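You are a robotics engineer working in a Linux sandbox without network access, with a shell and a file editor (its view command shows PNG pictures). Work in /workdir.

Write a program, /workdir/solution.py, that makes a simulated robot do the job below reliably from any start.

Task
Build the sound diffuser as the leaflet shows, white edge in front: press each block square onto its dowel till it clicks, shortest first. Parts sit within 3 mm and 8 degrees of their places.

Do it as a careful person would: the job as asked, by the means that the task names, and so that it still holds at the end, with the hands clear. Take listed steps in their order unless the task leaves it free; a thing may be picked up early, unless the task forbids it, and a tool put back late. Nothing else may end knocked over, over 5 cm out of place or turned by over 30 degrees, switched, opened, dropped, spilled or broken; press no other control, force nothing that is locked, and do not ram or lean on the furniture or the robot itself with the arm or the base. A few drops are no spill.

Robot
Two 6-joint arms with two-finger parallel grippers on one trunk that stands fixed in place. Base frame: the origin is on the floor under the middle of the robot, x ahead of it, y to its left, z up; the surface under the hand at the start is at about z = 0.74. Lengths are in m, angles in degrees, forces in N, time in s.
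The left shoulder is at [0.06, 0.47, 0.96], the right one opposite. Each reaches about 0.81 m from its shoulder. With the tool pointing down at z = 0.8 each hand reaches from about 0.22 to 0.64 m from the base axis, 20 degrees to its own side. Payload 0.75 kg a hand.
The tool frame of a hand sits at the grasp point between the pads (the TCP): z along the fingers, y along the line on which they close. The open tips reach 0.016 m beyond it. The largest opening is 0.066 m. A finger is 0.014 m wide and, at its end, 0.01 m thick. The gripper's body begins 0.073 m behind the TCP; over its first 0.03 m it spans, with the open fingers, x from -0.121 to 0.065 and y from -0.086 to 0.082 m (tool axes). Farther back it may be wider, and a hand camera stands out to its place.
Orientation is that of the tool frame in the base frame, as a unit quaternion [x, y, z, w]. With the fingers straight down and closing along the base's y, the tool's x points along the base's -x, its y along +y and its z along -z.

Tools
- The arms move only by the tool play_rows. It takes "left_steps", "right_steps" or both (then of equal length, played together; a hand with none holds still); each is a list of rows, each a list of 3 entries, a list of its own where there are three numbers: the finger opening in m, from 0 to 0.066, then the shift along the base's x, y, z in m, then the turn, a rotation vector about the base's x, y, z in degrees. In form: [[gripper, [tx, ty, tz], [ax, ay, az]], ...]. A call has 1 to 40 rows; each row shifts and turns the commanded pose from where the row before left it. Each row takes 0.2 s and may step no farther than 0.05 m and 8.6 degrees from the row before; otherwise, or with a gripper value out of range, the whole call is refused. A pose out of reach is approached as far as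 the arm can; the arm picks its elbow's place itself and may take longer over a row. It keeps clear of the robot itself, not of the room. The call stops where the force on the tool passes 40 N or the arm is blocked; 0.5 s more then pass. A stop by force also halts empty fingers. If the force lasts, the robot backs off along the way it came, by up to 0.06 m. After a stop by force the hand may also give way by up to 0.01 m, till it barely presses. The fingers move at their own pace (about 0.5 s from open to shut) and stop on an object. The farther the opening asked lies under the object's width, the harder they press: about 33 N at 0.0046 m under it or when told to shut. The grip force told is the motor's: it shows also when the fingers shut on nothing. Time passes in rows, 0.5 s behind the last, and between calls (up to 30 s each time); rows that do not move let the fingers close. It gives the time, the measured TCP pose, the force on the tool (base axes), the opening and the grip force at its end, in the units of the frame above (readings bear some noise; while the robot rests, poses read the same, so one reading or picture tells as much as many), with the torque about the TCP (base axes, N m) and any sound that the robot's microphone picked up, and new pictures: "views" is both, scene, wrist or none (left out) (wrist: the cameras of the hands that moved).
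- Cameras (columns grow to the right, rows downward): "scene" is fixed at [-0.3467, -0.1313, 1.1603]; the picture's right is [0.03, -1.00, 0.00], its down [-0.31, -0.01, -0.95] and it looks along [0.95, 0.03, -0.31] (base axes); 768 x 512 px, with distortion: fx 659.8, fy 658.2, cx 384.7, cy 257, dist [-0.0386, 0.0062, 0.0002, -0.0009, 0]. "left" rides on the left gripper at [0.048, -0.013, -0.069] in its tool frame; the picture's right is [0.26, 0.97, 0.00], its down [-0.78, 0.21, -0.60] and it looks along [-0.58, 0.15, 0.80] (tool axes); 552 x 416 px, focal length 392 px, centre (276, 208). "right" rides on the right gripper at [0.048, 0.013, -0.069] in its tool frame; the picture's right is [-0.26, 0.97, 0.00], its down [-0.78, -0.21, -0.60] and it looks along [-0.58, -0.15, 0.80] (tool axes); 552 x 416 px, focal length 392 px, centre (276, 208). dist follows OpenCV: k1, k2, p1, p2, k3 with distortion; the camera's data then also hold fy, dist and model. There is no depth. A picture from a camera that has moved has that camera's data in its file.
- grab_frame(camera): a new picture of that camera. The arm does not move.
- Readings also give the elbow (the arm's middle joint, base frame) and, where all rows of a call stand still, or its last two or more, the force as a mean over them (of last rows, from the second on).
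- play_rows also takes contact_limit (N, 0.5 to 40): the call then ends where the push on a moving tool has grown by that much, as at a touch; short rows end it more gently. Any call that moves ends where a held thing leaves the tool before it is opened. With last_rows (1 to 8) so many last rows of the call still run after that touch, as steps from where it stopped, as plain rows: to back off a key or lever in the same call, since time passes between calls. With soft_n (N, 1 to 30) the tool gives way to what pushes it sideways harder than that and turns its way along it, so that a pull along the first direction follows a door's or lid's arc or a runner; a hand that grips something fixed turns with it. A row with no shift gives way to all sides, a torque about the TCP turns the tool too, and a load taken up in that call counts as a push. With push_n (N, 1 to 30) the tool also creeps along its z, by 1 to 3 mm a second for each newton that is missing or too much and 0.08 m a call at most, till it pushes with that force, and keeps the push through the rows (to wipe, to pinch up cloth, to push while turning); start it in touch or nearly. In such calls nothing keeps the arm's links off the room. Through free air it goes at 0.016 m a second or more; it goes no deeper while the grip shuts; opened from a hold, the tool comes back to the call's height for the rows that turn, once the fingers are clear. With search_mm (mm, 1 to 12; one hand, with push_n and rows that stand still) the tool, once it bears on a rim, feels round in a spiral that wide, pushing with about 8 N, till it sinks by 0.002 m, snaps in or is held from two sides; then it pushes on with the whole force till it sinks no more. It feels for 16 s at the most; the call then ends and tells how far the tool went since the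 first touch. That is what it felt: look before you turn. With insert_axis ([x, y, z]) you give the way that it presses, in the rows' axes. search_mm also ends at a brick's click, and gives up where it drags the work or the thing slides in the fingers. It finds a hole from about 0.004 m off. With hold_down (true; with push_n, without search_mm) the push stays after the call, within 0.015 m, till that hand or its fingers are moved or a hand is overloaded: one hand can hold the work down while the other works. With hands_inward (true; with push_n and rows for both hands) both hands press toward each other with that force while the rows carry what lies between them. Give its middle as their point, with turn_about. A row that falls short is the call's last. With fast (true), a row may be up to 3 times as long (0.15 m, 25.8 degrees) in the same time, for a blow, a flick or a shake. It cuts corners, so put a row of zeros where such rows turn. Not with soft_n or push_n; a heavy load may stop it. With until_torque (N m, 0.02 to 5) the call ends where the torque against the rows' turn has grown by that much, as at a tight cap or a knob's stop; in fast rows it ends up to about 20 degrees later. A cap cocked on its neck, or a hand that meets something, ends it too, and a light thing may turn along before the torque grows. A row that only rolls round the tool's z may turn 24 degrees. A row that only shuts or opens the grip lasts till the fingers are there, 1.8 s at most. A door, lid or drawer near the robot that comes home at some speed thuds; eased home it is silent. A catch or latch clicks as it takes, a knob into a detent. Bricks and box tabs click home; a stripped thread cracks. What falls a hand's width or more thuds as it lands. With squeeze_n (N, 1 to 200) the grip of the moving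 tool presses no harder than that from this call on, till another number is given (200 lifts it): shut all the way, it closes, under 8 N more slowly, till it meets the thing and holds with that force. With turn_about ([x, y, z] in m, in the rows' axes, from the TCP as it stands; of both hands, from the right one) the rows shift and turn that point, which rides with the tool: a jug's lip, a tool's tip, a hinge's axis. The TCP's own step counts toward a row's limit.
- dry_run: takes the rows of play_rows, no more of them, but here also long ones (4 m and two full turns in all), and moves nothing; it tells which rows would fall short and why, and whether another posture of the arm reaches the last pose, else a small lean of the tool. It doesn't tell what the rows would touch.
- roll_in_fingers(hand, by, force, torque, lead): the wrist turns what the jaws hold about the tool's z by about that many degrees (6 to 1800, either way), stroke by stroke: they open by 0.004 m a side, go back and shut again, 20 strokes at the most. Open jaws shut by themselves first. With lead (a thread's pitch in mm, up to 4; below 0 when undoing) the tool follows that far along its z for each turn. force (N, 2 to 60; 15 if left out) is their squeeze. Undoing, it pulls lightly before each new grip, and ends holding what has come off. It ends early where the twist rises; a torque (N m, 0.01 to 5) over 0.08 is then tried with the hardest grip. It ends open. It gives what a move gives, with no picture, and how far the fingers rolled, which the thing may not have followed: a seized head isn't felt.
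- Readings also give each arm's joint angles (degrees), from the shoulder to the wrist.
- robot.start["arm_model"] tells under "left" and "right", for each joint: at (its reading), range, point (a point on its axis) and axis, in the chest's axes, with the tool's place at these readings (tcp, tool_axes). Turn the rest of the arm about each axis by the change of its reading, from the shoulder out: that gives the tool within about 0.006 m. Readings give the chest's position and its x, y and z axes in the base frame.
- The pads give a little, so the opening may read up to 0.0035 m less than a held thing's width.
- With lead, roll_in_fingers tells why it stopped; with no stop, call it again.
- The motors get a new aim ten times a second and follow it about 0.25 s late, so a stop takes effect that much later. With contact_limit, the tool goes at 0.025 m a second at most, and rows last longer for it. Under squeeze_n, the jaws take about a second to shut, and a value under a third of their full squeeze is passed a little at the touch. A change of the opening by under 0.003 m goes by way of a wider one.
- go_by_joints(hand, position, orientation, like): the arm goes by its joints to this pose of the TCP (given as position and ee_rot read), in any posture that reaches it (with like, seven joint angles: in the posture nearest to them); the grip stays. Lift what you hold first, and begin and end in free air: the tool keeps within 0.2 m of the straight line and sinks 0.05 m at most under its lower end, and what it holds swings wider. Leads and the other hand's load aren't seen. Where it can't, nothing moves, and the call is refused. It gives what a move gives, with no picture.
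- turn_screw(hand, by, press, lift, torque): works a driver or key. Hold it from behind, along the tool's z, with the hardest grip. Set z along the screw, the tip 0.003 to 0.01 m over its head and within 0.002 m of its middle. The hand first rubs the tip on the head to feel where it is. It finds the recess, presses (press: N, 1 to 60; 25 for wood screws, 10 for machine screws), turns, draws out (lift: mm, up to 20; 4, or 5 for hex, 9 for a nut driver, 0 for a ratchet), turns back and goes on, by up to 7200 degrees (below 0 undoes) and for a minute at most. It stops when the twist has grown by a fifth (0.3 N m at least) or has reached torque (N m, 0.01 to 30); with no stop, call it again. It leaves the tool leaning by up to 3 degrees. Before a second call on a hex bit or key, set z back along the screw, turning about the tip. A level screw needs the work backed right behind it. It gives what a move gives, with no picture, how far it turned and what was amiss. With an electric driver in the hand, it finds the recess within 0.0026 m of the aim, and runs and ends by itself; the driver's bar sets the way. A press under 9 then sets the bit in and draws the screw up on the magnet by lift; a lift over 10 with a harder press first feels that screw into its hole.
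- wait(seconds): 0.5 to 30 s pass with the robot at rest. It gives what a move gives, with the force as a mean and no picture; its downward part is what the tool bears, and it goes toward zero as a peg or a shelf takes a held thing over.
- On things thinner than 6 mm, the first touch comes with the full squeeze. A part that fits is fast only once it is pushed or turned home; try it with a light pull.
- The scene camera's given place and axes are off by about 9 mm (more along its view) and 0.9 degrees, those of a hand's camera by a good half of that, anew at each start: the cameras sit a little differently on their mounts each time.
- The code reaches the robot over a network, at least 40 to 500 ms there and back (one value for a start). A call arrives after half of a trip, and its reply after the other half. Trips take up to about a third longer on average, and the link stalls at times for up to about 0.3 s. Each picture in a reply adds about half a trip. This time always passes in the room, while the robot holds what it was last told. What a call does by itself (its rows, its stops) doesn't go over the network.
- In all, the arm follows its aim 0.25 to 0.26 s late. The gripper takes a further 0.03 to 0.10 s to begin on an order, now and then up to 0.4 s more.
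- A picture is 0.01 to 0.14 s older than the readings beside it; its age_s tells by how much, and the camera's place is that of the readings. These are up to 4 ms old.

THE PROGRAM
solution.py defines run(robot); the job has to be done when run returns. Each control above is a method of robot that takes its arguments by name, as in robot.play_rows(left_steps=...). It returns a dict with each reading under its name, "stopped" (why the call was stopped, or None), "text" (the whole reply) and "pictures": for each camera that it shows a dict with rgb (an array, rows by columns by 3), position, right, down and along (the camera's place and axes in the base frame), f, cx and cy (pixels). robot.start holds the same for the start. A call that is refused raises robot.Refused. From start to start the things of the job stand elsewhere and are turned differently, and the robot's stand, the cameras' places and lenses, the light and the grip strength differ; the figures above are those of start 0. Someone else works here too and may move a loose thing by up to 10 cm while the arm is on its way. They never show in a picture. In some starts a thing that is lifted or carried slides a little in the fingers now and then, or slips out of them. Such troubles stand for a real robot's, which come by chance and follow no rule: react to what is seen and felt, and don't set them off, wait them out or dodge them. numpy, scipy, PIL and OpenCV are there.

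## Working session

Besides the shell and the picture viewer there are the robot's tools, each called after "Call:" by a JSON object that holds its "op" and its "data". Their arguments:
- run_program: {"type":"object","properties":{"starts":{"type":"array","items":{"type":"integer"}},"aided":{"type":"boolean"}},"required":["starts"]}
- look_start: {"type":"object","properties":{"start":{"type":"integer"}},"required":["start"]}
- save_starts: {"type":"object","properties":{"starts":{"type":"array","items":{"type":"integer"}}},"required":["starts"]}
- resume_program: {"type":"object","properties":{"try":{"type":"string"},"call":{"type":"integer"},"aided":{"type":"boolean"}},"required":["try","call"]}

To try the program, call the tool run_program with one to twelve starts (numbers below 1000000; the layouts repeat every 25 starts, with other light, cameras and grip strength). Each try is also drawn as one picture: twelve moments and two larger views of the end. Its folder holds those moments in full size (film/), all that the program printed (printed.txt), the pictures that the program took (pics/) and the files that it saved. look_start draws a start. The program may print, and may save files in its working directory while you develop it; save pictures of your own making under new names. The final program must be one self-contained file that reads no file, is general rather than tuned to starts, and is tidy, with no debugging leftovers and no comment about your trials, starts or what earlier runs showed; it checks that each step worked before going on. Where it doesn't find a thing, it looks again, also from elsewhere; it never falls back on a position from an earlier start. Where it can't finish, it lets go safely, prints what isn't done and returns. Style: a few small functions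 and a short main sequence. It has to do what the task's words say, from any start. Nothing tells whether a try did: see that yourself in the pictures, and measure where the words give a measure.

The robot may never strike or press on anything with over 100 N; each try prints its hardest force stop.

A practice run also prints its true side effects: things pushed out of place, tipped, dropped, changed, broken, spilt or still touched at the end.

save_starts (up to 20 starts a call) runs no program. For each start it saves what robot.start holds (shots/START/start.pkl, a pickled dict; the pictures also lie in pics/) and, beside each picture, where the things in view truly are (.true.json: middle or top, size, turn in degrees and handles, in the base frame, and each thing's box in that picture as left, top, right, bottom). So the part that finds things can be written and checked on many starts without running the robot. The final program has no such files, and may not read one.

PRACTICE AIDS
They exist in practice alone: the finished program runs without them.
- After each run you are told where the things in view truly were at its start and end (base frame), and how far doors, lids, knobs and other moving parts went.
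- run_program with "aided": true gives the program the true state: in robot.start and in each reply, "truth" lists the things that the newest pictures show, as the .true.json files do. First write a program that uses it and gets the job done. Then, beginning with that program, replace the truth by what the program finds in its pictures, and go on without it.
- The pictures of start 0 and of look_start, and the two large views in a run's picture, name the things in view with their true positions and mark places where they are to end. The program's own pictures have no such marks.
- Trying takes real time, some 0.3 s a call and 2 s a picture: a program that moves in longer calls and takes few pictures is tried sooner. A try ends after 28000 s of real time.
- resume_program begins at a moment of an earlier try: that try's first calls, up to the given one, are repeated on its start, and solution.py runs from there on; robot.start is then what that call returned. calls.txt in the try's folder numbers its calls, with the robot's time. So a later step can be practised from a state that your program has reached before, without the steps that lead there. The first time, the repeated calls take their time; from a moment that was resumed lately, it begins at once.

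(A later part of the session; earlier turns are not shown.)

```bash
cd /workdir; cat dev/build.py; cat src/a_shapes.py src/b_vision.py
```

```text
import sys,glob
src='\n\n'.join(open(f).read() for f in sorted(glob.glob('/workdir/src/[a-y]_*.py')))
if 'final' not in sys.argv:
    src+='\n\n'+open('/workdir/src/z_debug.py').read()
    for a in sys.argv[1:]: src+='\n\n'+open(a).read()
compile(src,'solution.py','exec')
open('/workdir/solution.py','w').write(src);print(len(src.splitlines()),'lines')
"""Builds the sound diffuser: each block is pressed onto its dowel as the leaflet shows, shortest first.

Things are found by fitting their edges to the hand cameras' pictures, and the same fits measure each arm's
errors. The arm that faces the white edge builds; the other one passes it the blocks that it can't reach.
"""
import re
from collections import Counter, namedtuple
from functools import lru_cache
from itertools import product

import cv2
import numpy as np
from scipy.optimize import least_squares
from scipy.spatial.transform import Rotation

inv, norm, rad = np.linalg.inv, np.linalg.norm, np.radians

# The leaflet's view from above, with the white edge at the bottom.
LEAFLET = """tall  low   short low
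             short tall  long  tall
             long  -     low   long
             low   short tall  short"""
PLAN = {(row, column): kind for row, line in enumerate(LEAFLET.splitlines())
        for column, kind in enumerate(line.split()) if kind != "-"}
HEIGHT = {"short": 0.025, "low": 0.05, "tall": 0.075, "long": 0.1}
REDNESS = {"short": (-0.15, 0.43), "low": (0.3, 3), "tall": (-3, -0.12), "long": (-0.15, 0.46)}  # log(red / green)
SIDE, PITCH, PLATE, DOWEL = 0.038, 0.04, 0.028, 0.014
TABLE, TRAY_TOP, TRAY_HALF = 0.74, 0.749, 0.129
OPEN, GAPE, AJAR, NARROW = 0.066, 0.056, 0.044, 0.03
HERE, DOWN = np.eye(4), np.array([0, 0, -1, 0, 0, 0.0])


class Mishap(Exception):
    """A step didn't work."""


# Poses

def frame(place=(0, 0, 0), turn=np.eye(3)):
    pose = np.eye(4)
    pose[:3, :3], pose[:3, 3] = turn, place
    return pose


def twist(x):
    return frame(x[:3], cv2.Rodrigues(np.array(x[3:], float))[0])


def untwist(pose):
    return np.r_[pose[:3, 3], Rotation.from_matrix(pose[:3, :3]).as_rotvec()]


def level(x, y, z, yaw=0.0):
    return twist([x, y, z, 0, 0, yaw])


def raised(pose, by):
    return level(0, 0, by) @ pose


def heading(pose):
    return np.arctan2(pose[1, 0], pose[0, 0])


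def wrapped(angle, period=2 * np.pi):
    return (angle + period / 2) % period - period / 2


def apply(pose, points):
    return np.asarray(points) @ pose[:3, :3].T + pose[:3, 3]


def gap(goal, pose):
    """The shift and the turn, in the robot's axes, that lead from a pose to a goal."""
    return np.r_[goal[:3, 3] - pose[:3, 3], untwist(goal @ inv(pose))[3:]]


def moved(pose, way):
    return frame(pose[:3, 3] + way[:3], twist(way)[:3, :3] @ pose[:3, :3])


def upright(pose):
    return level(*pose[:3, 3], heading(pose))


def is_level(pose):
    return pose[2, 2] > np.cos(rad(3))


def quarters(pose):
    return [pose @ level(0, 0, 0, k * np.pi / 2) for k in range(4)]


def hand_pose(place, bearing, lean=0.0):
    """Fingers down, the camera looking along the bearing, the tips leant that way too."""
    return level(*place, bearing) @ twist([0, 0, 0, 0, np.pi - lean, 0])


def seat(cell):
    return level((cell[1] - 1.5) * PITCH, (1.5 - cell[0]) * PITCH, PLATE)


def lying(kind):
    """A block's pose over its footprint when it lies on its side, with the hole toward x."""
    return twist([HEIGHT[kind] / 2, 0, SIDE / 2, 0, -np.pi / 2, 0])


# Shapes. A thing is a list of parts, each a shape with its pose.

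class Solid:
    """A convex stack of rings. One with a tint shows only its silhouette, and has more of it than its background."""

    def __init__(self, rings, tint=(0, 0, 0)):
        n = len(rings[0])
        self.corners, self.tint = np.vstack(rings), tint
        faces = [list(range(n))[::-1], [len(self.corners) - n + i for i in range(n)]]
        faces += [[k + i, k + (i + 1) % n, k + n + (i + 1) % n, k + n + i]
                  for k in range(0, len(self.corners) - n, n) for i in range(n)]
        a, b, c = (self.corners[[face[i] for face in faces]] for i in range(3))
        self.normals = np.cross(b - a, c - b)
        self.normals /= norm(self.normals, axis=1)[:, None]
        self.offsets = (self.normals * a).sum(1)
        owner = {(face[i - 1], face[i]): k for k, face in enumerate(faces) for i in range(len(face))}
        self.edges = np.array([(i, j, k, owner[j, i]) for (i, j), k in owner.items() if i < j])

    def outline(self, eye):
        """The ends of the edges that show from the eye."""
        left, right = (self.normals @ eye > self.offsets)[self.edges[:, 2:]].T
        creases = left & right & (not any(self.tint))
        return self.corners[np.vstack([self.edges[left & ~right | creases, :2], self.edges[right & ~left, 1::-1]])]

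    def distance(self, point):
        return (self.normals @ point - self.offsets).max()

    def hides(self, eye, points):
        rate = (points - eye) @ self.normals.T
        reach = (self.offsets - 2e-4 - self.normals @ eye) / np.where(rate == 0, 1e-12, rate)
        return np.where(rate < 0, reach, 0).max(1) < np.where(rate >= 0, reach, 1).min(1).clip(max=1)


class Wires:
    """Bare edges, for a thing that is always seen from the same side."""
    tint = (0, 0, 0)

    def __init__(self, ends):
        self.ends = np.array(ends)

    def outline(self, eye):
        return self.ends

    def hides(self, eye, points):
        return np.zeros(len(points), bool)


def box(x, y, z, tint=(0, 0, 0)):
    return Solid([[(x[0], y[0], h), (x[1], y[0], h), (x[1], y[1], h), (x[0], y[1], h)] for h in z], tint)


def ring(radius, z):
    around = np.linspace(0, 2 * np.pi, 16, endpoint=False)
    return np.c_[radius * np.cos(around), radius * np.sin(around), np.full(16, z)]


BEVEL = 0.0003  # by this much a block's rounded edges shrink its outline
BLOCK = {kind: box(*[(BEVEL - SIDE / 2, SIDE / 2 - BEVEL)] * 2, (BEVEL, top - BEVEL)) for kind, top in HEIGHT.items()}
PEG = Solid([ring(0.004, 0), ring(0.004, DOWEL - 0.002), ring(0.0026, DOWEL)], (1, 0, -1))
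BOARD = box((-0.089, 0.089), (-0.089, 0.089), (0, PLATE))
WHITE_EDGE = box((-0.09, 0.09), (-0.091, -0.0838), (0.0265, 0.0283), (1, 1, 1))
LEAFLET_SLOPE = [(box((-0.11, 0.36), (0.115 + 0.02 * k, 0.4), (0, 0.0346 * k + 0.02)), HERE) for k in range(8)]
FINGER = np.array([(8.8, 0, 17.5), (-1.6, 0, 17.5), (19.8, 5.8, -40), (-21.7, 5.8, -40), (20, 27.7, -40),
                   (2.2, 1.8, -0.3), (10.1, 5.8, -40), (-12.1, 5.8, -40)]) / 1000
FINGER_EDGES = [[0, 1], [0, 2], [1, 3], [0, 4], [5, 6], [5, 7]]


def base_parts(built):
    return [(BOARD, HERE), (WHITE_EDGE, HERE)] + [(BLOCK[kind] if cell in built else PEG, seat(cell))
                                                  for cell, kind in PLAN.items()]


def placed(parts, pose):
    return [(shape, pose @ at) for shape, at in parts]


def fingers(opening):
    return [(FINGER + (0, opening / 2, 0)) * (1, side, 1) for side in (-1, 1)]


@lru_cache
def hand_points(opening):
    """Points on the fingers and the gripper's body, in the tool frame."""
    points = list(product(np.linspace(-0.121, 0.065, 8), np.linspace(-0.086, 0.086, 8), (-0.073, -0.11)))
    for back, across, out, side in product(np.linspace(0, 0.09, 13), (-1, 0, 1), (0, 0.5, 1), (-1, 1)):
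        width, thickness = 0.007 + 0.25 * back, max(0.01, 0.004 + 0.42 * back)
        points.append((0.002 + across * width, side * (opening / 2 + out * thickness), 0.0175 - back))
    return np.array(points)


class Ground:
    """The height of what stands on the bench, and the ceiling under which loose things may turn up anywhere."""

    def __init__(self, parts, floor, ceiling):
        rows = []
        for shape, pose in parts:
            corners = apply(pose, shape.corners)
            (x, y), (length, width), angle = cv2.minAreaRect(np.float32(corners[:, :2]))
            rows.append((x, y, np.cos(rad(angle)), np.sin(rad(angle)), length / 2, width / 2, corners[:, 2].max()))
        self.columns, self.floor, self.ceiling = np.reshape(rows, (-1, 7)).T, floor, ceiling

    def headroom(self, points, margin):
        x, y, cos, sin, length, width, top = self.columns
        dx, dy = points[:, :1] - x, points[:, 1:2] - y
        over = (abs(dx * cos + dy * sin) < length + margin) & (abs(dy * cos - dx * sin) < width + margin)
        return (points[:, 2] - (over * top).max(1, initial=self.floor)).min()
# Seeing

Fit = namedtuple("Fit", "pose quality count information")


class Block:
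    """A loose block. Its frame is at the hole, with z along its length."""

    def __init__(self, kind, pose):
        self.kind, self.pose, self.quality = kind, pose, 0.0

    def part(self):
        return BLOCK[self.kind], self.pose

    def corners(self):
        return apply(self.pose, BLOCK[self.kind].corners)

    def lies(self):
        return self.pose[2, 2] < 0.5

    def posture(self):
        return lying(self.kind) if self.lies() else HERE

    def footprint(self):
        return self.pose @ inv(self.posture())

    def middle(self):
        return self.corners().mean(0)

    def reversed(self):
        """The pose that it has if the hole is in the other end."""
        return self.pose @ twist([0, 0, HEIGHT[self.kind], np.pi, 0, 0])

    def turned_like(self, other):
        """Of the poses in which it looks the same, the one nearest to another."""
        return min(quarters(self.pose) + quarters(self.reversed()), key=lambda pose: norm(gap(pose, other)[3:]))

    def rim(self):
        return apply(self.footprint(), top_edges(self.kind, self.posture())[0])

    def bottom(self):
        return self.corners()[:, 2].min()

    def overlaps(self, shape, pose, margin=0.4 * SIDE):
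        return shape.distance(apply(inv(pose) @ self.footprint(), (0, 0, 0.012))) < margin


class View:
    """A picture with its camera's pose, and a mask of where the fingers don't cover it."""

    def __init__(self, picture, pose):
        self.f, self.centre = picture["f"], np.array([picture["cx"], picture["cy"]]) - 0.5
        self.rgb, self.pose = np.ascontiguousarray(picture["rgb"]), pose
        self.image = cv2.GaussianBlur(np.float32(self.rgb), (0, 0), 0.7)
        self.clear = np.zeros(self.rgb.shape[:2], np.uint8)
        self.clear[3:-3, 3:-3] = 1

    def mask_fingers(self, tool, opening):
        for finger in fingers(opening):
            tip, back = finger[[0, 1, 0]], finger[[2, 3, 4]]
            corners = self.pixels(apply(tool, np.vstack([tip, tip + 1.3 * (back - tip)])))
            hull = cv2.convexHull(np.int32(np.clip(corners, -5000, 5000)))
            cv2.fillConvexPoly(self.clear, hull, 0)
            cv2.polylines(self.clear, [hull], True, 0, 7)

    def pixels(self, points):
        seen = (points - self.pose[:3, 3]) @ self.pose[:3, :3]
        return seen[..., :2] / np.maximum(seen[..., 2:], 1e-3) * self.f + self.centre

    def indices(self, pixels):
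        return tuple(np.clip(pixels[..., 1 - i] + 0.5, 0, self.clear.shape[i] - 1).astype(int) for i in (0, 1))

    def shows(self, points, others=()):
        seen = self.clear[self.indices(self.pixels(points))] > 0
        for shape, pose in others:
            seen[seen] = ~shape.hides(apply(inv(pose), self.pose[:3, 3]), apply(inv(pose), points[seen]))
        return seen

    def colours(self, points):
        return self.image[self.indices(self.pixels(points))] + 5

    def across(self, points, directions):
        """The pixels of points on edges, and the edges' unit normals in the picture."""
        at = self.pixels(points)
        along = self.pixels(points + 1e-4 * directions) - at
        return at, along[..., ::-1] * (-1, 1) / (norm(along, axis=-1, keepdims=True) + 1e-12)

    def edge_points(self, parts, pose, spacing):
        """Points on the edges that a thing turns to the camera, with their directions and tints, in its own frame."""
        eye = apply(inv(pose), self.pose[:3, 3])
        ends = [apply(at, shape.outline(apply(inv(at), eye))) for shape, at in parts]
        owner = np.repeat(np.arange(len(parts)), [len(e) for e in ends])
        ends = np.vstack(ends)
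        span = norm(np.diff(self.pixels(apply(pose, ends)), axis=1)[:, 0], axis=1)
        marks = np.r_[0, np.cumsum(np.minimum(span, 1000))]
        share = np.interp(np.arange(spacing / 2, marks[-1], spacing), marks, np.arange(len(marks)))
        index = np.minimum(share.astype(int), len(ends) - 1)
        directions = (ends[:, 1] - ends[:, 0])[index]
        points = ends[index, 0] + directions * (share - index)[:, None]
        keep = np.ones(len(points), bool)
        for k, (shape, at) in enumerate(parts):
            test = keep & (owner[index] != k)
            keep[test] = ~shape.hides(apply(inv(at), eye), apply(inv(at), points[test]))
        tints = np.array([shape.tint for shape, _ in parts])[owner[index]]
        return points[keep], (directions / norm(directions, axis=1)[:, None])[keep], tints[keep]

    def edge_offsets(self, at, normals, tints, radius):
        """For each pixel: how far along its normal the colour edges lie, and how distinct they are."""
        steps = np.arange(-radius - 1.5, radius + 1.6, 0.5)
        profile = []
        for side in (-1.2, 0, 1.2):
            grid = np.float32((at + side * normals[:, ::-1] * (1, -1))[:, None] + steps[:, None] * normals[:, None])
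            profile.append(cv2.remap(self.image, grid, None, cv2.INTER_LINEAR, borderMode=cv2.BORDER_REPLICATE))
        mean = np.mean(profile, 0)
        change = mean[:, 2:] - mean[:, :-2]
        slope = norm(change, axis=2)
        expected = (change[:, 1:-1] * tints[:, None]).sum(2) <= 0
        sideways = norm((profile[2] - profile[0])[:, 2:-2], axis=2) / 2.4
        a, b, c = slope[:, :-2], slope[:, 1:-1], slope[:, 2:]
        offsets = steps[2:-2] + 0.25 * np.clip((a - c) / np.minimum(a - 2 * b + c, -1e-6), -1, 1)
        contrast = b / (2.0 + 0.02 * mean[:, 2:-2].mean(2))
        return offsets, ((b > a) & (b >= c) & (sideways < 0.6 * b) & expected) * contrast ** 2 / (4 + contrast ** 2)

    def edge_maps(self, blur):
        """For each of eight edge directions, how near a pixel is to such an edge."""
        xx = yy = xy = 0
        for channel in cv2.split(self.image):
            gx, gy = (cv2.Sobel(np.sqrt(channel + 8), cv2.CV_32F, 1 - i, i, scale=2) for i in (0, 1))
            xx, yy, xy = xx + gx * gx, yy + gy * gy, xy + gx * gy
        angle, strength = 0.5 * np.arctan2(2 * xy, xx - yy), (xx + yy) / (xx + yy + 25)
        disc = cv2.getStructuringElement(cv2.MORPH_ELLIPSE, (2 * blur + 1,) * 2)
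        maps = [cv2.blur(cv2.dilate(strength * abs(np.cos(angle - k * np.pi / 8)) ** 16, disc), (blur | 1,) * 2)
                for k in range(8)]
        clutter = sum(maps) / 16
        return np.array([np.where(self.clear > 0, 100 * (m - clutter), 8).astype(np.int8) for m in maps])


def fit(view, parts, guess, spread, others=(), radii=(10, 6, 4, 2, 2)):
    """Fits a thing's edges to the picture, about a guess of that spread. The quality is the share of edges found."""
    pose, prior = guess, np.diag(1 / np.square(spread))
    for radius in radii:
        edges = view.edge_points(parts, pose, 3 if radius < 4 else 5)
        seen = view.shows(apply(pose, edges[0]), others)
        if seen.sum() < 12:
            return Fit(guess, 0.0, 0, np.zeros((6, 6)))
        points, directions, tints = (part[seen] for part in edges)
        start, normals = view.across(apply(pose, points), directions @ pose[:3, :3].T)
        offsets, strength = view.edge_offsets(start, normals, tints, radius)

        def shift(trial):
            return ((view.pixels(apply(trial, points)) - start) * normals).sum(1)

        slopes = np.array([shift(pose @ twist(1e-5 * axis)) for axis in np.eye(6)]).T / 1e-5
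        for width in radius * np.array([0.6, 0.5, 0.4, 0.3, 0.25]):
            gaps = offsets - shift(pose)[:, None]
            belief = strength * np.exp(-0.5 * np.minimum((gaps / width) ** 2, 50))
            belief /= belief.sum(1, keepdims=True) + 0.15
            scale = 1 / (6 * max(width, 0.5) ** 2)
            information = scale * (slopes.T * belief.sum(1)) @ slopes
            pull = scale * slopes.T @ (belief * gaps).sum(1) - prior @ untwist(inv(guess) @ pose)
            pose = pose @ twist(np.linalg.solve(information + prior, pull))
    found = np.minimum(1, 2 * strength * (abs(offsets - shift(pose)[:, None]) < 1)).max(1)
    return Fit(pose, found.mean(), len(points), information)


def sweep(view, maps, points, directions, places, yaws, count):
    """The level poses, over a grid of places and turns, at which these edges best match the picture."""
    def score(part, turn):
        at, normals = view.across(part[:, None] + apply(turn, points), apply(turn, directions))
        bins = np.rint(np.arctan2(normals[..., 1], normals[..., 0]) * 8 / np.pi).astype(int) % 8
        return maps[(bins, *view.indices(at))].mean(1)

    chunks = np.array_split(places, len(places) * len(points) // 4000 + 1)
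    scores = [np.concatenate([score(part, level(0, 0, 0, yaw)) for part in chunks]) for yaw in yaws]
    best, turns = np.max(scores, 0), np.argmax(scores, 0)
    found = []
    while len(found) < count and best.max(initial=0) > 0:
        k = best.argmax()
        found.append((best[k], level(*places[k], yaws[turns[k]])))
        best[norm(places - places[k], axis=1) < 0.013] = 0
    return found


def grid_around(centre, reach, step):
    marks = np.arange(-reach, reach + 1e-6, step)
    return np.array([(x, y, 0) for x in marks for y in marks if np.hypot(x, y) <= reach]) + centre


def locate(view, parts, near, reach, swing, others=()):
    """Searches for a large thing within a reach and a swing (in degrees) of a pose."""
    points, directions, _ = view.edge_points(parts, near, 5)
    some = np.linspace(0, len(points) - 1, 120).astype(int)
    step, blur = (0.005, 4) if reach < 0.08 else (0.008, 6)
    places, yaws = grid_around(near[:3, 3], reach, step), heading(near) + rad(np.arange(-swing, swing + 1, blur - 1))
    guesses = sweep(view, view.edge_maps(blur), points[some], directions[some], places, yaws, blur)
    fits = [fit(view, parts, guess, [0.01] * 3 + [0.05] * 3, others, (14, 10, 6, 4, 2, 2)) for _, guess in guesses]
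    return max(fits + [Fit(near, 0.0, 0, None)], key=lambda found: found.quality * min(found.count, 200))


def find_mount(picture, nominal, opening):
    """The hand camera's pose in the tool frame, from where the fingers show in its picture."""
    view = View(picture, nominal)
    parts = [(Wires([finger[edge] for finger in fingers(opening) for edge in FINGER_EDGES]), HERE)]
    points, directions, _ = view.edge_points(parts, HERE, 10)
    seen, marks = view.shows(points), np.arange(-0.009, 0.0091, 0.001)
    shifts = np.array(list(product(marks, marks, 2 * marks))) @ nominal[:3, :3].T
    _, guess = sweep(view, view.edge_maps(3), points[seen], directions[seen], shifts, [0.0], 1)[0]
    return inv(fit(view, parts, guess, [0.003] * 3 + [0.005] * 3, radii=(6, 4, 2, 2)).pose) @ nominal


def has_colour(view, kind, pose, others=()):
    """Whether the most strongly coloured of the faces in view has the colour of this kind of block."""
    shape, half = BLOCK[kind], np.array([SIDE, SIDE, HEIGHT[kind]]) / 2
    sight, redness = apply(inv(pose), view.pose[:3, 3]) - half * (0, 0, 1), []
    for normal in shape.normals[shape.normals @ sight > 0.25 * norm(sight)]:
        patch = np.array(list(product((-0.6, 0, 0.6), repeat=3))) * (1 - abs(normal)) + normal
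        points = apply(pose, half * (patch + (0, 0, 1)))
        colours = view.colours(points[view.shows(points, others)])
        if len(colours) > 8:
            redness.append(np.log(np.median(colours[:, 0] / colours[:, 1])))
    return bool(redness) and REDNESS[kind][0] < max(redness, key=lambda r: abs(r - 0.1)) < REDNESS[kind][1]


def top_edges(kind, posture):
    """Points on the edges of a block's upper face and their directions, the block's footprint being at the origin."""
    corners = apply(posture, BLOCK[kind].corners)
    x, y, z = corners.max(0)
    starts = np.array([(-x, -y, z), (x, -y, z), (x, y, z), (-x, y, z)])
    sides = np.roll(starts, -1, 0) - starts
    points = np.vstack([starts + share * sides for share in (0.12, 0.37, 0.63, 0.88)])
    return points, np.tile(sides / norm(sides, axis=1)[:, None], (4, 1))


def fit_block(view, block, others, sway):
    parts, spread = [(BLOCK[block.kind], block.posture())], [0.005] * 3 + [sway, sway, 0.1]
    return fit(view, parts, block.footprint(), spread, others, (8, 5, 3, 2, 2))


def refutes(view, block, others):
    """Whether the picture should show this block, and doesn't."""
    return view.shows(block.rim(), others).mean() > 0.7 and fit_block(view, block, others, 0.02).quality < 0.55


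def attitudes(kind, fallen):
    """The ways in which a block may rest: its posture, its tilt about a lower edge, and the turns that tell apart."""
    yield HERE, HERE, 90
    if fallen:
        yield lying(kind), HERE, 180
        for (posture, length), angle in product([(HERE, SIDE), (lying(kind), HEIGHT[kind])], rad([16, 34])):
            yield posture, twist([0, 0, length / 2 * np.sin(angle), 0, angle, 0]), 360


def guess_blocks(view, kinds, near, reach, others, fallen):
    """Blocks whose upper faces match edges in the picture, the best first."""
    maps, guesses, step = view.edge_maps(3), [], np.clip(norm(near - view.pose[:3, 3]) / 90, 0.002, 0.004)
    places = grid_around(np.r_[near[:2], TRAY_TOP - 0.002], reach, step)
    for kind in kinds:
        for posture, tilt, span in attitudes(kind, fallen):
            points, directions = top_edges(kind, posture)
            points, directions = apply(tilt, points), directions @ tilt[:3, :3].T
            shown, yaws = places[view.shows(places + points.mean(0), others)], rad(np.arange(0, span, 6))
            guesses += [(score, Block(kind, pose @ tilt @ posture)) for score, pose
                        in sweep(view, maps, points, directions, shown, yaws, 5 if fallen else 12) if score > 30]
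    return [block for _, block in sorted(guesses, key=lambda guess: -guess[0])]


def spot_blocks(view, kinds, near, reach, others, fallen=False):
    """The blocks of these kinds that show within reach of a place, among other things. Fallen ones may lean or lie."""
    found = []
    for block in guess_blocks(view, kinds, near, reach, others, fallen):
        rivals = [other for other in found if fallen and block.overlaps(*other.part())]
        known = others + [other.part() for other in found if other not in rivals]
        if view.shows(block.rim(), known).mean() > 0.8 and has_colour(view, block.kind, block.pose, known):
            seen = fit_block(view, block, known, 0.15 if fallen else 0.01)
            footprint = upright(seen.pose) if is_level(seen.pose) else seen.pose
            block.pose, block.quality = footprint @ block.posture(), seen.quality
            grounded = abs(block.bottom() - TRAY_TOP + 0.004) < 0.014 and not any(block.overlaps(*at) for at in known)
            if grounded and seen.quality > max([0.77 if fallen else 0.72] + [other.quality for other in rivals]):
                found = [other for other in found if other not in rivals] + [block]
    return found


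def shows_hole(view, end):
    """Whether a spot near the middle of a block's end is much darker than the face all round it."""
    spots = grid_around((0, 0, 0), 0.006, 0.001)[:, None]
    inner, outer = (view.colours(apply(end, spots + ring(radius, 0))).sum(2) for radius in (0.0012, 0.008))
    return (np.median(inner, 1) / np.percentile(outer, 20, 1)).min() < 0.7
```

```bash
cd /workdir; cat src/c_arm.py src/d_bench.py
```

```text
# Moving

JOINTS = [0, 1, 3, 4, 5, 6]
PLAY = rad([0.22, 0.8, 0.36, 0.03, 0.03, 0.1])  # how far friction holds each joint behind its command
ERROR_SPREAD = np.r_[rad([1, 0.8, 0.8, 2, 1.5, 2.5]), [0.001] * 3, [0.005] * 3]
LINK, HAND, STRETCH = 0.303, 0.2, 0.585
CLEARANCE, MARGIN, TOUCH = 0.018, 0.014, 10


class Arm:
    """One arm, moved and read in true poses: its joints' offsets and its camera's mount are measured."""

    def __init__(self, robot, side):
        self.robot, self.side, self.reply = robot, side, robot.start
        model, chest = robot.start["arm_model"][side], np.array(robot.start["chest position"])
        self.zero, self.points = rad(model["at"])[JOINTS], np.array(model["point"])[JOINTS] + chest
        self.axes = np.array([axis / norm(axis) for axis in np.array(model["axis"])[JOINTS]])
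        self.home = frame(model["tcp"] + chest, Rotation.from_matrix(np.transpose(model["tool_axes"])).as_matrix())
        self.shoulder, self.errors, self.shift, self.calibrated = self.points[1], np.zeros(12), np.zeros(3), False
        self.lag, self.strain, self.ahead = np.zeros(6), np.zeros(6), 0.0
        self.grip, self.load, self.held, self.sounds, self.popped_at = OPEN, None, HERE, [], np.zeros(3)
        self.angles = self.read_angles()
        picture = robot.start["pictures"][side]
        axes = Rotation.from_matrix(np.transpose([picture[name] for name in ("right", "down", "along")]))
        nominal = inv(self.tool()) @ frame(picture["position"], axes.as_matrix())
        self.mount = find_mount(picture, nominal, self.reading("gripper_width"))

    def forward(self, angles):
        """The tool's pose at these joint angles, and its Jacobian."""
        pose, axes, points = HERE, [], []
        for angle, point, axis in zip(angles - self.zero, self.points, self.axes):
            axes.append(pose[:3, :3] @ axis)
            points.append(apply(pose, point))
            turn = cv2.Rodrigues(axis * angle)[0]
            pose = pose @ frame(point - turn @ point, turn)
        pose = pose @ self.home
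        return pose, np.hstack([np.cross(axes, pose[:3, 3] - np.array(points)), axes]).T

    def inverse(self, goal, angles):
        for _ in range(40):
            pose, jacobian = self.forward(angles)
            step = np.linalg.solve(jacobian.T @ jacobian + 1e-5 * np.eye(6), jacobian.T @ gap(goal, pose))
            angles = angles + step / max(1, abs(step).max() / 0.3)
            if abs(step).max() < 1e-4:
                break
        return angles

    def reading(self, name):
        return self.reply[f"{self.side}_{name}"]

    def read_angles(self):
        read = frame(self.reading("position") + self.shift, Rotation.from_quat(self.reading("ee_rot")).as_matrix())
        return self.inverse(read, rad(self.reading("joint angles"))[JOINTS])

    def tool(self, angles=None, errors=None):
        angles, errors = self.angles if angles is None else angles, self.errors if errors is None else errors
        return self.forward(angles + errors[:6])[0] @ twist(errors[6:])

    def wrist(self, pose):
        """From the shoulder to the wrist."""
        return pose[:3, 3] - HAND * pose[:3, 2] - self.shoulder

    def azimuth(self, pose):
        return np.arctan2(*self.wrist(pose)[1::-1])

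    def roll(self, pose):
        """How far the camera looks to the left of the line from the shoulder."""
        return wrapped(np.arctan2(-pose[0, 1], pose[1, 1]) - self.azimuth(pose))

    def reaches(self, pose):
        """Whether the arm gets there without straightening its elbow, or its wrist as the hand leans over."""
        wrist = self.wrist(pose)
        off_trunk = norm((wrist + self.shoulder)[:2]) > 0.2 and apply(pose, (-0.121, 0, -0.09))[0] > 0.21
        if not (off_trunk and 0.25 < norm(wrist) < STRETCH):
            return False
        slope = np.arcsin(wrist[2] / norm(wrist)) - np.arccos(norm(wrist) / (2 * LINK))
        back, aside, along = np.r_[np.cos(slope) * wrist[:2] / norm(wrist[:2]), np.sin(slope)] @ pose[:3, :3]
        bend = np.arccos(along) if back * np.cos(self.roll(pose)) < 0 else np.arcsin(abs(aside))
        return rad(17) < bend < rad(120) and abs(self.roll(pose)) < rad(140)

    def drawn_in(self, pose):
        """The pose, shifted level toward the shoulder as far as is needed to reach it."""
        wrist = self.wrist(pose)
        share = np.sqrt(max((STRETCH + 0.007) ** 2 - wrist[2] ** 2, 0)) / norm(wrist[:2])
        return level(*wrist[:2] * min(share - 1, 0), 0) @ pose

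    def play(self, steps, **options):
        rows = [[self.grip, step[:3].tolist(), np.degrees(step[3:]).tolist()] for step in steps]
        try:
            self.reply = self.robot.play_rows(**{f"{self.side}_steps": rows}, **options)
        except self.robot.Refused as refusal:
            raise Mishap(refusal) from refusal
        self.angles = self.read_angles()
        heard = re.findall("snap|pop", str(self.reply.get("heard")))
        self.sounds += heard
        if "pop" in heard:
            self.popped_at = (self.tool() @ self.held)[:3, 3]
        if self.reply["stopped"]:
            self.lag, self.strain, self.ahead = np.zeros(6), np.zeros(6), 0.0
        if self.load and abs(self.reading("gripper_width") - SIDE) > 0.006:
            self.load = None
            raise Mishap("the block is not in the fingers")
        if self.reply["stopped"] and "search_mm" not in options:
            raise Mishap(self.reply["stopped"])

    def follow(self, poses, pace=0.03, rest=0, **options):
        """Moves through the poses, and gives the joint angles aimed at. A joint that turns back first crosses its play."""
        angles, steps = self.angles, []
        aim = self.forward(angles + self.lag + self.strain)[0]
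        self.strain, self.ahead = np.zeros(6), 0.0
        for pose in poses:
            goal = self.drawn_in(pose) @ inv(twist(self.errors[6:]))
            start, angles = angles, self.inverse(goal, angles + self.errors[:6]) - self.errors[:6]
            lag = np.where(abs(angles - start) > rad(0.08), np.sign(angles - start) * PLAY, self.lag)
            for stop in [start, angles] if not steps and (lag != self.lag).any() else [angles]:
                last, aim = aim, self.forward(stop + lag)[0]
                way = gap(aim, last)
                count = int(max(norm(way[:3]) / (0.03 if stop is start else pace), norm(way[3:]) / rad(7.5))) + 1
                steps += [way / count] * count
            self.lag = lag
        steps += [np.zeros(6)] * rest
        while len(steps) > 40:
            self.play(steps[:35])
            steps = steps[35:]
        self.play(steps, **options)
        return angles

    def expect_free(self):
        if self.reading("ft_force")[2] > TOUCH:
            raise Mishap(f"the {self.side} hand has come down on something")

    def push(self, pose):
        """Steps toward a pose, keeping up the push: the command stays ahead by what the hand falls short."""
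        strain, ahead, self.strain = self.strain, self.ahead, np.zeros(6)
        aimed = self.follow([pose], pace=0.008)
        self.ahead = max(0, ahead + self.tool()[2, 3] - pose[2, 3])
        self.strain = (strain + aimed - self.angles) * (self.ahead > 0.002)

    def ease(self, keep):
        """Takes the push off, but for so much of the command's lead."""
        if self.ahead > keep + 0.001:
            self.play([DOWN * (keep - self.ahead)])
        self.strain, self.ahead = np.zeros(6), 0.0

    def set_grip(self, opening):
        self.grip = opening
        self.play([np.zeros(6)] * 3)

    def view(self):
        if self.side not in (self.reply.get("pictures") or {}):
            self.play([np.zeros(6)], views="wrist")
        view = View(self.reply["pictures"][self.side], self.tool() @ self.mount)
        view.mask_fingers(self.tool(), self.reading("gripper_width"))
        return view

    def height_over(self, goal):
        return (self.tool() @ self.held - goal)[2, 3]

    def clicked(self, since):
        """A block snaps as it takes hold, and pops as it comes loose."""
        return self.sounds[since:][-1:] == ["snap"]

    def outer_points(self):
        points = hand_points(max(self.grip, SIDE))
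        if self.load:
            corners = BLOCK[self.load].corners
            points = np.vstack([points, apply(self.held, (corners + corners[:, None]).reshape(-1, 3) / 2)])
        return points

    def travel(self, goal, ground, **options):
        """Goes over what stands in the way, then gently down to the goal or as near above it as is clear."""
        start, goal, points = self.tool(), self.drawn_in(goal), self.outer_points()
        swing = self.roll(goal) - self.roll(start) + self.azimuth(goal) - self.azimuth(start)
        way = gap(moved(goal, np.r_[0, 0, 0, 0, 0, -swing]), start)
        count = int(max(norm(way[:3]) / 0.025, (norm(way[3:]) + abs(swing)) / rad(7))) + 2
        poses = [self.drawn_in(moved(moved(start, share * way), np.r_[0, 0, 0, 0, 0, share * swing]))
                 for share in np.linspace(0, 1, count)]
        line, clouds = np.array([pose[2, 3] for pose in poses]), [apply(pose, points) for pose in poses]
        least = line + CLEARANCE - [min(ground.headroom(at, MARGIN), at[:, 2].min() - ground.ceiling) for at in clouds]
        spread = np.max([least, np.r_[least[1:], 0], np.r_[0, least[:-1]]], 0)
        hump = np.minimum(np.maximum.accumulate(spread), np.maximum.accumulate(spread[::-1])[::-1])
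        path = [raised(pose, max(lift, 0)) for pose, lift in zip(poses, hump - line)]
        path = path[:1] * 2 * int(hump[0] > line[0]) + path[1:]
        end = raised(goal, max(CLEARANCE - ground.headroom(clouds[-1], MARGIN), 0))
        drop = path[-1][2, 3] - end[2, 3]
        for height in np.linspace(drop, 0, max(int(drop / CLEARANCE), 0) + 2)[1:-1]:
            self.follow(path + [raised(end, height)])
            self.expect_free()
            path = []
        self.follow(path + [end], rest=3 if options else 1, **options)
        self.expect_free()
        if norm(gap(self.drawn_in(end), self.tool())[:3]) > 0.03:
            raise Mishap(f"the {self.side} arm fell short")

    def displace(self, shift):
        """Shifts the arm's model, so that it sees things where the other arm does."""
        self.shift, self.points, self.home = self.shift + shift, self.points + shift, level(*shift) @ self.home
        self.shoulder = self.points[1]

    def calibrate(self, sightings, target, swing):
        """Fits the errors to sightings (joint angles, fit in the tool frame) of a level thing. Gives its pose."""
        floor = np.diag(np.square([0.0005] * 3 + [0.003] * 3))
        weights = [np.linalg.cholesky(inv(inv(seen.information + np.eye(6)) + floor)).T for _, seen in sightings]
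        spread = np.r_[ERROR_SPREAD, 0.05, 0.05, 0.0005, swing]

        def misfit(x):
            back = inv(target @ level(*(x * spread)[12:]))
            return np.concatenate([x] + [weight @ untwist(back @ self.tool(angles, (x * spread)[:12]) @ seen.pose)
                                         for (angles, seen), weight in zip(sightings, weights)])

        start = np.r_[self.errors / ERROR_SPREAD, np.zeros(4)]
        x = least_squares(misfit, start, loss="soft_l1", f_scale=2, ftol=1e-4, max_nfev=20).x * spread
        self.errors = x[:12]
        return target @ level(*x[12:])
# Knowing the bench

CALIBRATION_VIEWS = [(0, 5, 0.24), (30, 20, 0.27), (-35, 0, 0.22), (0, -12, 0.2), (-10, 25, 0.24), (15, 10, 0.2)]
STATIONS = sorted(product((-0.15, -0.05, 0.05, 0.15, 0.26, 0.36), (-0.16, -0.08, 0.04)),
                  key=lambda station: np.hypot(station[0], station[1] + 0.09))


class Bench:
    """What is known of the work: the base with its built cells, the tray and the loose blocks."""

    def __init__(self, robot):
        self.arms, self.parked = [Arm(robot, side) for side in ("right", "left")], set()
        self.base, self.tray, self.leaflet, self.built, self.blocks, self.vacated = None, None, [], set(), [], None
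        self.surveyed, self.alarmed, self.allowance, self.unmended = False, False, 0.028, 0

    def loose(self, without=None):
        return [block.part() for block in self.blocks if block is not without]

    def standing(self, kind):
        return [block for block in self.blocks if block.kind == kind and not block.lies()]

    def only_printed(self, block):
        """Whether a block that was spotted is a picture on the leaflet."""
        return block.overlaps(*self.leaflet[0], 0)

    def parts(self, without=None):
        return placed(base_parts(self.built), self.base) + self.loose(without)

    def ground(self, without=None):
        """Until the blocks are surveyed, the longest one might stand anywhere."""
        if self.base is None:
            return Ground([], TABLE + 0.2, TABLE)
        floor = TRAY_TOP if self.surveyed else TRAY_TOP + HEIGHT["long"] + 0.01
        ceiling = max([TRAY_TOP] + [block.corners()[:, 2].max() for block in self.blocks])
        return Ground(self.parts(without) + self.leaflet, without.bottom() if without else floor, ceiling)

    def missing(self):
        needed = Counter(kind for cell, kind in PLAN.items() if cell not in self.built)
        return needed - Counter(block.kind for block in self.blocks)

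    def unfastened(self):
        """How many of the built blocks have come loose, by the sounds."""
        return len(self.built) - sum(arm.sounds.count("snap") - arm.sounds.count("pop") for arm in self.arms)

    def park(self, arm):
        if arm not in self.parked:
            inward = -np.sign(arm.shoulder[1])
            arm.travel(hand_pose(arm.shoulder + (0.26, 0.12 * inward, 0.1), 0.4 * inward), self.ground())
            self.parked.add(arm)

    def make_way(self, arm):
        for other in self.arms:
            if other is not arm:
                self.park(other)
        self.parked.discard(arm)


def bearing_to(arm, point):
    return np.arctan2(*(point - arm.shoulder)[1::-1])


def look_at(arm, bench, point, bearing, lean, distance):
    """Takes a picture of a point, from farther off where that isn't clear, and leaning more where it's far away."""
    bench.make_way(arm)
    ground, outward = bench.ground(), np.sign(np.cos(bearing - bearing_to(arm, point)))
    for tilt in lean + outward * rad(np.arange(0, 21, 4)):
        for far in distance + np.arange(0, 0.15, 0.01):
            pose = hand_pose(point, bearing, tilt) @ frame(-apply(arm.mount, (0, -0.18 * far, far)))
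            if ground.headroom(apply(pose, arm.outer_points()), MARGIN) > CLEARANCE:
                break
        if norm(arm.wrist(pose)) < STRETCH + 0.03:
            break
    arm.travel(pose, ground, views="wrist")
    return arm.view()


def search_views(bench):
    """The hands' pictures from where they are, then from over the whole bench."""
    yield from (arm.view() for arm in bench.arms)
    for y in (-0.15, 0, -0.3, 0.15, 0.3):
        arm, point = min(bench.arms, key=lambda arm: abs(arm.shoulder[1] - y)), np.array([0.55, y, TABLE])
        yield look_at(arm, bench, point, bearing_to(arm, point), 0, 0.35)


def find_base(bench):
    for view in search_views(bench):
        eye, sight = view.pose[:3, 3], view.pose[:3, 2]
        middle = eye + sight * (TABLE - eye[2]) / min(sight[2], -0.5)
        for yaw in (-55, 25):
            seen = locate(view, base_parts(bench.built), level(*middle[:2], TABLE, rad(yaw)), 0.2, 40)
            if seen.quality > 0.65 and seen.count > 250:
                bench.base = level(*seen.pose[:2, 3], TABLE, heading(seen.pose))
                bench.leaflet = bench.leaflet or placed(LEAFLET_SLOPE, bench.base)
                bench.arms.sort(key=lambda arm: apply(inv(bench.base), arm.shoulder)[1])
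                return
    raise Mishap("the base is not to be seen")


def calibrate(arm, bench, parts, pose, bearing, swing):
    """Measures the arm's errors by looking at a thing, whose heading may be off by the swing. Gives the thing's pose."""
    sightings = []
    for turn, lean, distance in CALIBRATION_VIEWS:
        view = look_at(arm, bench, pose[:3, 3] + (0, 0, PLATE), bearing + rad(turn), rad(lean), distance)
        seen = locate(view, parts, pose, 0.025 if len(sightings) > 1 else 0.045, 9)
        if seen.quality > 0.48 and seen.count > 200:
            sightings.append((arm.angles, seen._replace(pose=inv(arm.tool()) @ seen.pose)))
            pose = arm.calibrate(sightings, pose, swing)
    if len(sightings) < 3 or max(norm(gap(arm.tool(at) @ seen.pose, pose)[:3]) for at, seen in sightings) > 0.005:
        arm.errors, bench.base = np.zeros(12), None
        raise Mishap(f"the {arm.side} camera doesn't find its bearings")
    arm.calibrated = True
    return pose


def tray_under(bench):
    """The tray's pose from the rows of blocks on it. The outermost block on each side may be astray."""
    turns = [wrapped(heading(block.pose) - heading(bench.base), np.pi / 2) for block in bench.blocks]
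    axes = level(0, 0, TABLE, heading(bench.base) + np.median(turns))
    places = np.sort([apply(inv(axes), block.pose[:3, 3])[:2] for block in bench.blocks], axis=0)
    return axes @ level(*(places[1] + places[-2]) / 2, 0)


def survey_points(bench):
    """Places to look at: over the tray, or over where it's thought to be, and then all round."""
    for arm, (x, y) in product([arm for arm in bench.arms if arm.calibrated], STATIONS):
        centre = bench.tray
        if centre is None:
            centre = tray_under(bench) if len(bench.blocks) > 3 else bench.base @ level(-0.26, 0.05, 0)
        point = apply(centre, (x, y, 0.03))
        if norm(point[:2]) > 0.27 and norm((point - arm.shoulder)[:2]) < 0.85:
            yield arm, point


def add_blocks(bench, view, point, views, fallen):
    """Adds the missing blocks that a picture shows, and drops those that any of the pictures refutes."""
    bench.blocks += spot_blocks(view, list(bench.missing()), point, 0.22, bench.parts(), fallen)
    bench.blocks = [block for block in bench.blocks if not bench.only_printed(block)
                    and not any(refutes(view, block, bench.parts(block)) for view in views)]


def survey(bench):
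    """Finds all loose blocks anew, from as many places as that takes. Those not soon found may have fallen."""
    views, unsearched, bench.surveyed, bench.blocks = [], [], False, []
    for arm, point in survey_points(bench):
        views.append(look_at(arm, bench, point, bearing_to(arm, point), 0, 0.31))
        unsearched.append((views[-1], point))
        for _ in range(2):
            add_blocks(bench, views[-1], point, views, False)
        while bench.tray is not None and len(views) > 3 and unsearched and bench.missing():
            add_blocks(bench, *unsearched.pop(0), views, True)
        if len(views) > 1 and not bench.missing():
            break
    for block in bench.blocks:
        if is_level(block.footprint()):
            foot = block.footprint()[2, 3]
            block.pose = raised(block.pose, min(TABLE - foot, TRAY_TOP - foot, key=lambda lift: abs(lift - 0.001)))
    if bench.tray is None:
        if len(bench.blocks) < len(PLAN) - 1:
            raise Mishap("not all blocks are to be seen")
        bench.tray = tray_under(bench)
        bench.leaflet = placed(LEAFLET_SLOPE, level(*bench.base[:3, 3], heading(bench.tray)))
    bench.surveyed = True


def fit_base(view, bench, others):
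    return fit(view, base_parts(bench.built), bench.base, [0.004] * 3 + [0.01, 0.01, 0.03], others)


def check_base(arm, bench):
    """Checks that the base, as far as it shows past the held block, is still in its place."""
    seen = fit_base(arm.view(), bench, bench.loose() + [(BLOCK[arm.load], arm.tool() @ arm.held)])
    if seen.count > 100 and seen.quality < 0.5:
        raise Mishap("the base has been moved")


def sight_base(arm, bench, cell, lean, facing=quarters(HERE)[1]):
    """Measures the base's pose from near the posture in which a cell is to be built. Tells whether it has moved."""
    point, bearing = apply(bench.base, 0.5 * seat(cell)[:3, 3] + (0, 0, 0.025)), heading(bench.base @ facing)
    view = look_at(arm, bench, point, bearing, min(lean, rad(22)), 0.17)
    seen = fit_base(view, bench, bench.loose())
    if seen.quality < 0.6:
        seen = locate(view, base_parts(bench.built), bench.base, 0.12, 30, bench.loose())
    if seen.quality < 0.55 or seen.count < 200:
        bench.base = None
        raise Mishap("the base is not where it was")
    shift, bench.base = gap(seen.pose, bench.base), seen.pose
    return norm(shift[:3]) > 0.012 or norm(shift[3:]) > rad(5)


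def sight_block(arm, bench, block, hand):
    """Checks that nothing new stands by a loose block, and measures it from near the hand's pose for taking it."""
    middle, lean = apply(block.pose, (0, 0, 0.6 * HEIGHT[block.kind])), np.clip(-np.arcsin(hand[2, 0]), -0.4, rad(22))
    bearing, kinds = np.arctan2(-hand[0, 1], hand[1, 1]), {other.kind for other in bench.blocks}
    if not bench.alarmed:
        view = look_at(arm, bench, middle, bearing, min(lean, 0), 0.26)
        strays = spot_blocks(view, kinds, middle, 0.1, bench.parts())
        bench.alarmed = not all(map(bench.only_printed, strays))
        if bench.alarmed:
            raise Mishap("a block seems to have been moved")
    for turn, distance in ((0, 0.15), (0.3, 0.2)):
        view = look_at(arm, bench, middle, bearing + turn, lean, distance)
        if find_again(view, bench, block):
            return
    raise Mishap(f"a {block.kind} block is not where it was")


def find_again(view, bench, block):
    """Corrects a block's pose by a picture, and tells whether it's there."""
    near, fallen = block.footprint()[:3, 3], not is_level(block.pose)
    for seen in spot_blocks(view, [block.kind], near, 0.02, bench.parts(block), fallen):
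        if seen.lies() == block.lies():
            block.pose = seen.turned_like(block.pose)
            return True
    return False


def find_hole(bench, block):
    """Tells which end of a lying block has the hole, by looking at the end that is easiest to see."""
    looks = [(arm, end, wrapped(np.arctan2(*end[1::-1, 2]) - bearing_to(arm, end[:3, 3])))
             for arm in bench.arms for end in (block.pose, block.reversed())]
    for arm, end, roll in sorted(looks, key=lambda look: abs(look[2]) + 5 * norm(look[1][:3, 3] - look[0].shoulder)):
        if abs(roll) < rad(110):
            block.pose, bearing = end, bearing_to(arm, end[:3, 3]) + 0.7 * roll
            view = look_at(arm, bench, end[:3, 3], bearing, rad(20), 0.18)
            if find_again(view, bench, block) and view.shows(apply(block.pose, ring(0.008, 0)), bench.parts()).all():
                block.pose = block.pose if shows_hole(view, block.pose) else block.reversed()
                return
    raise Mishap(f"the ends of a fallen {block.kind} block are not to be seen")


def sight_load(arm, bench, least=0.0):
    """Measures how the held block sits in the fingers, and heeds a slide of more than the least."""
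    view, tool, shape = arm.view(), arm.tool(), [(BLOCK[arm.load], HERE)]
    spread, fits = [0.003, 0.001, 0.003, 0.006, 0.02, 0.01], []
    for swing, across, down in product((0, -0.15, 0.15), (0, -0.006, 0.006), (0, 0.006, 0.012)):
        guess = tool @ twist([0, 0, 0.009, 0, swing, 0]) @ level(0, 0, -0.009) @ arm.held @ level(across, 0, -down)
        fits.append(fit(view, shape, guess, spread, bench.parts(), (20, 12, 8, 4, 2, 2)))
        if fits[-1].quality > 0.75:
            break
    best = max(fits, key=lambda seen: seen.quality)
    if best.quality > 0.45 and norm(gap(best.pose, tool @ arm.held)[:3]) > least:
        arm.held = inv(tool) @ best.pose
```

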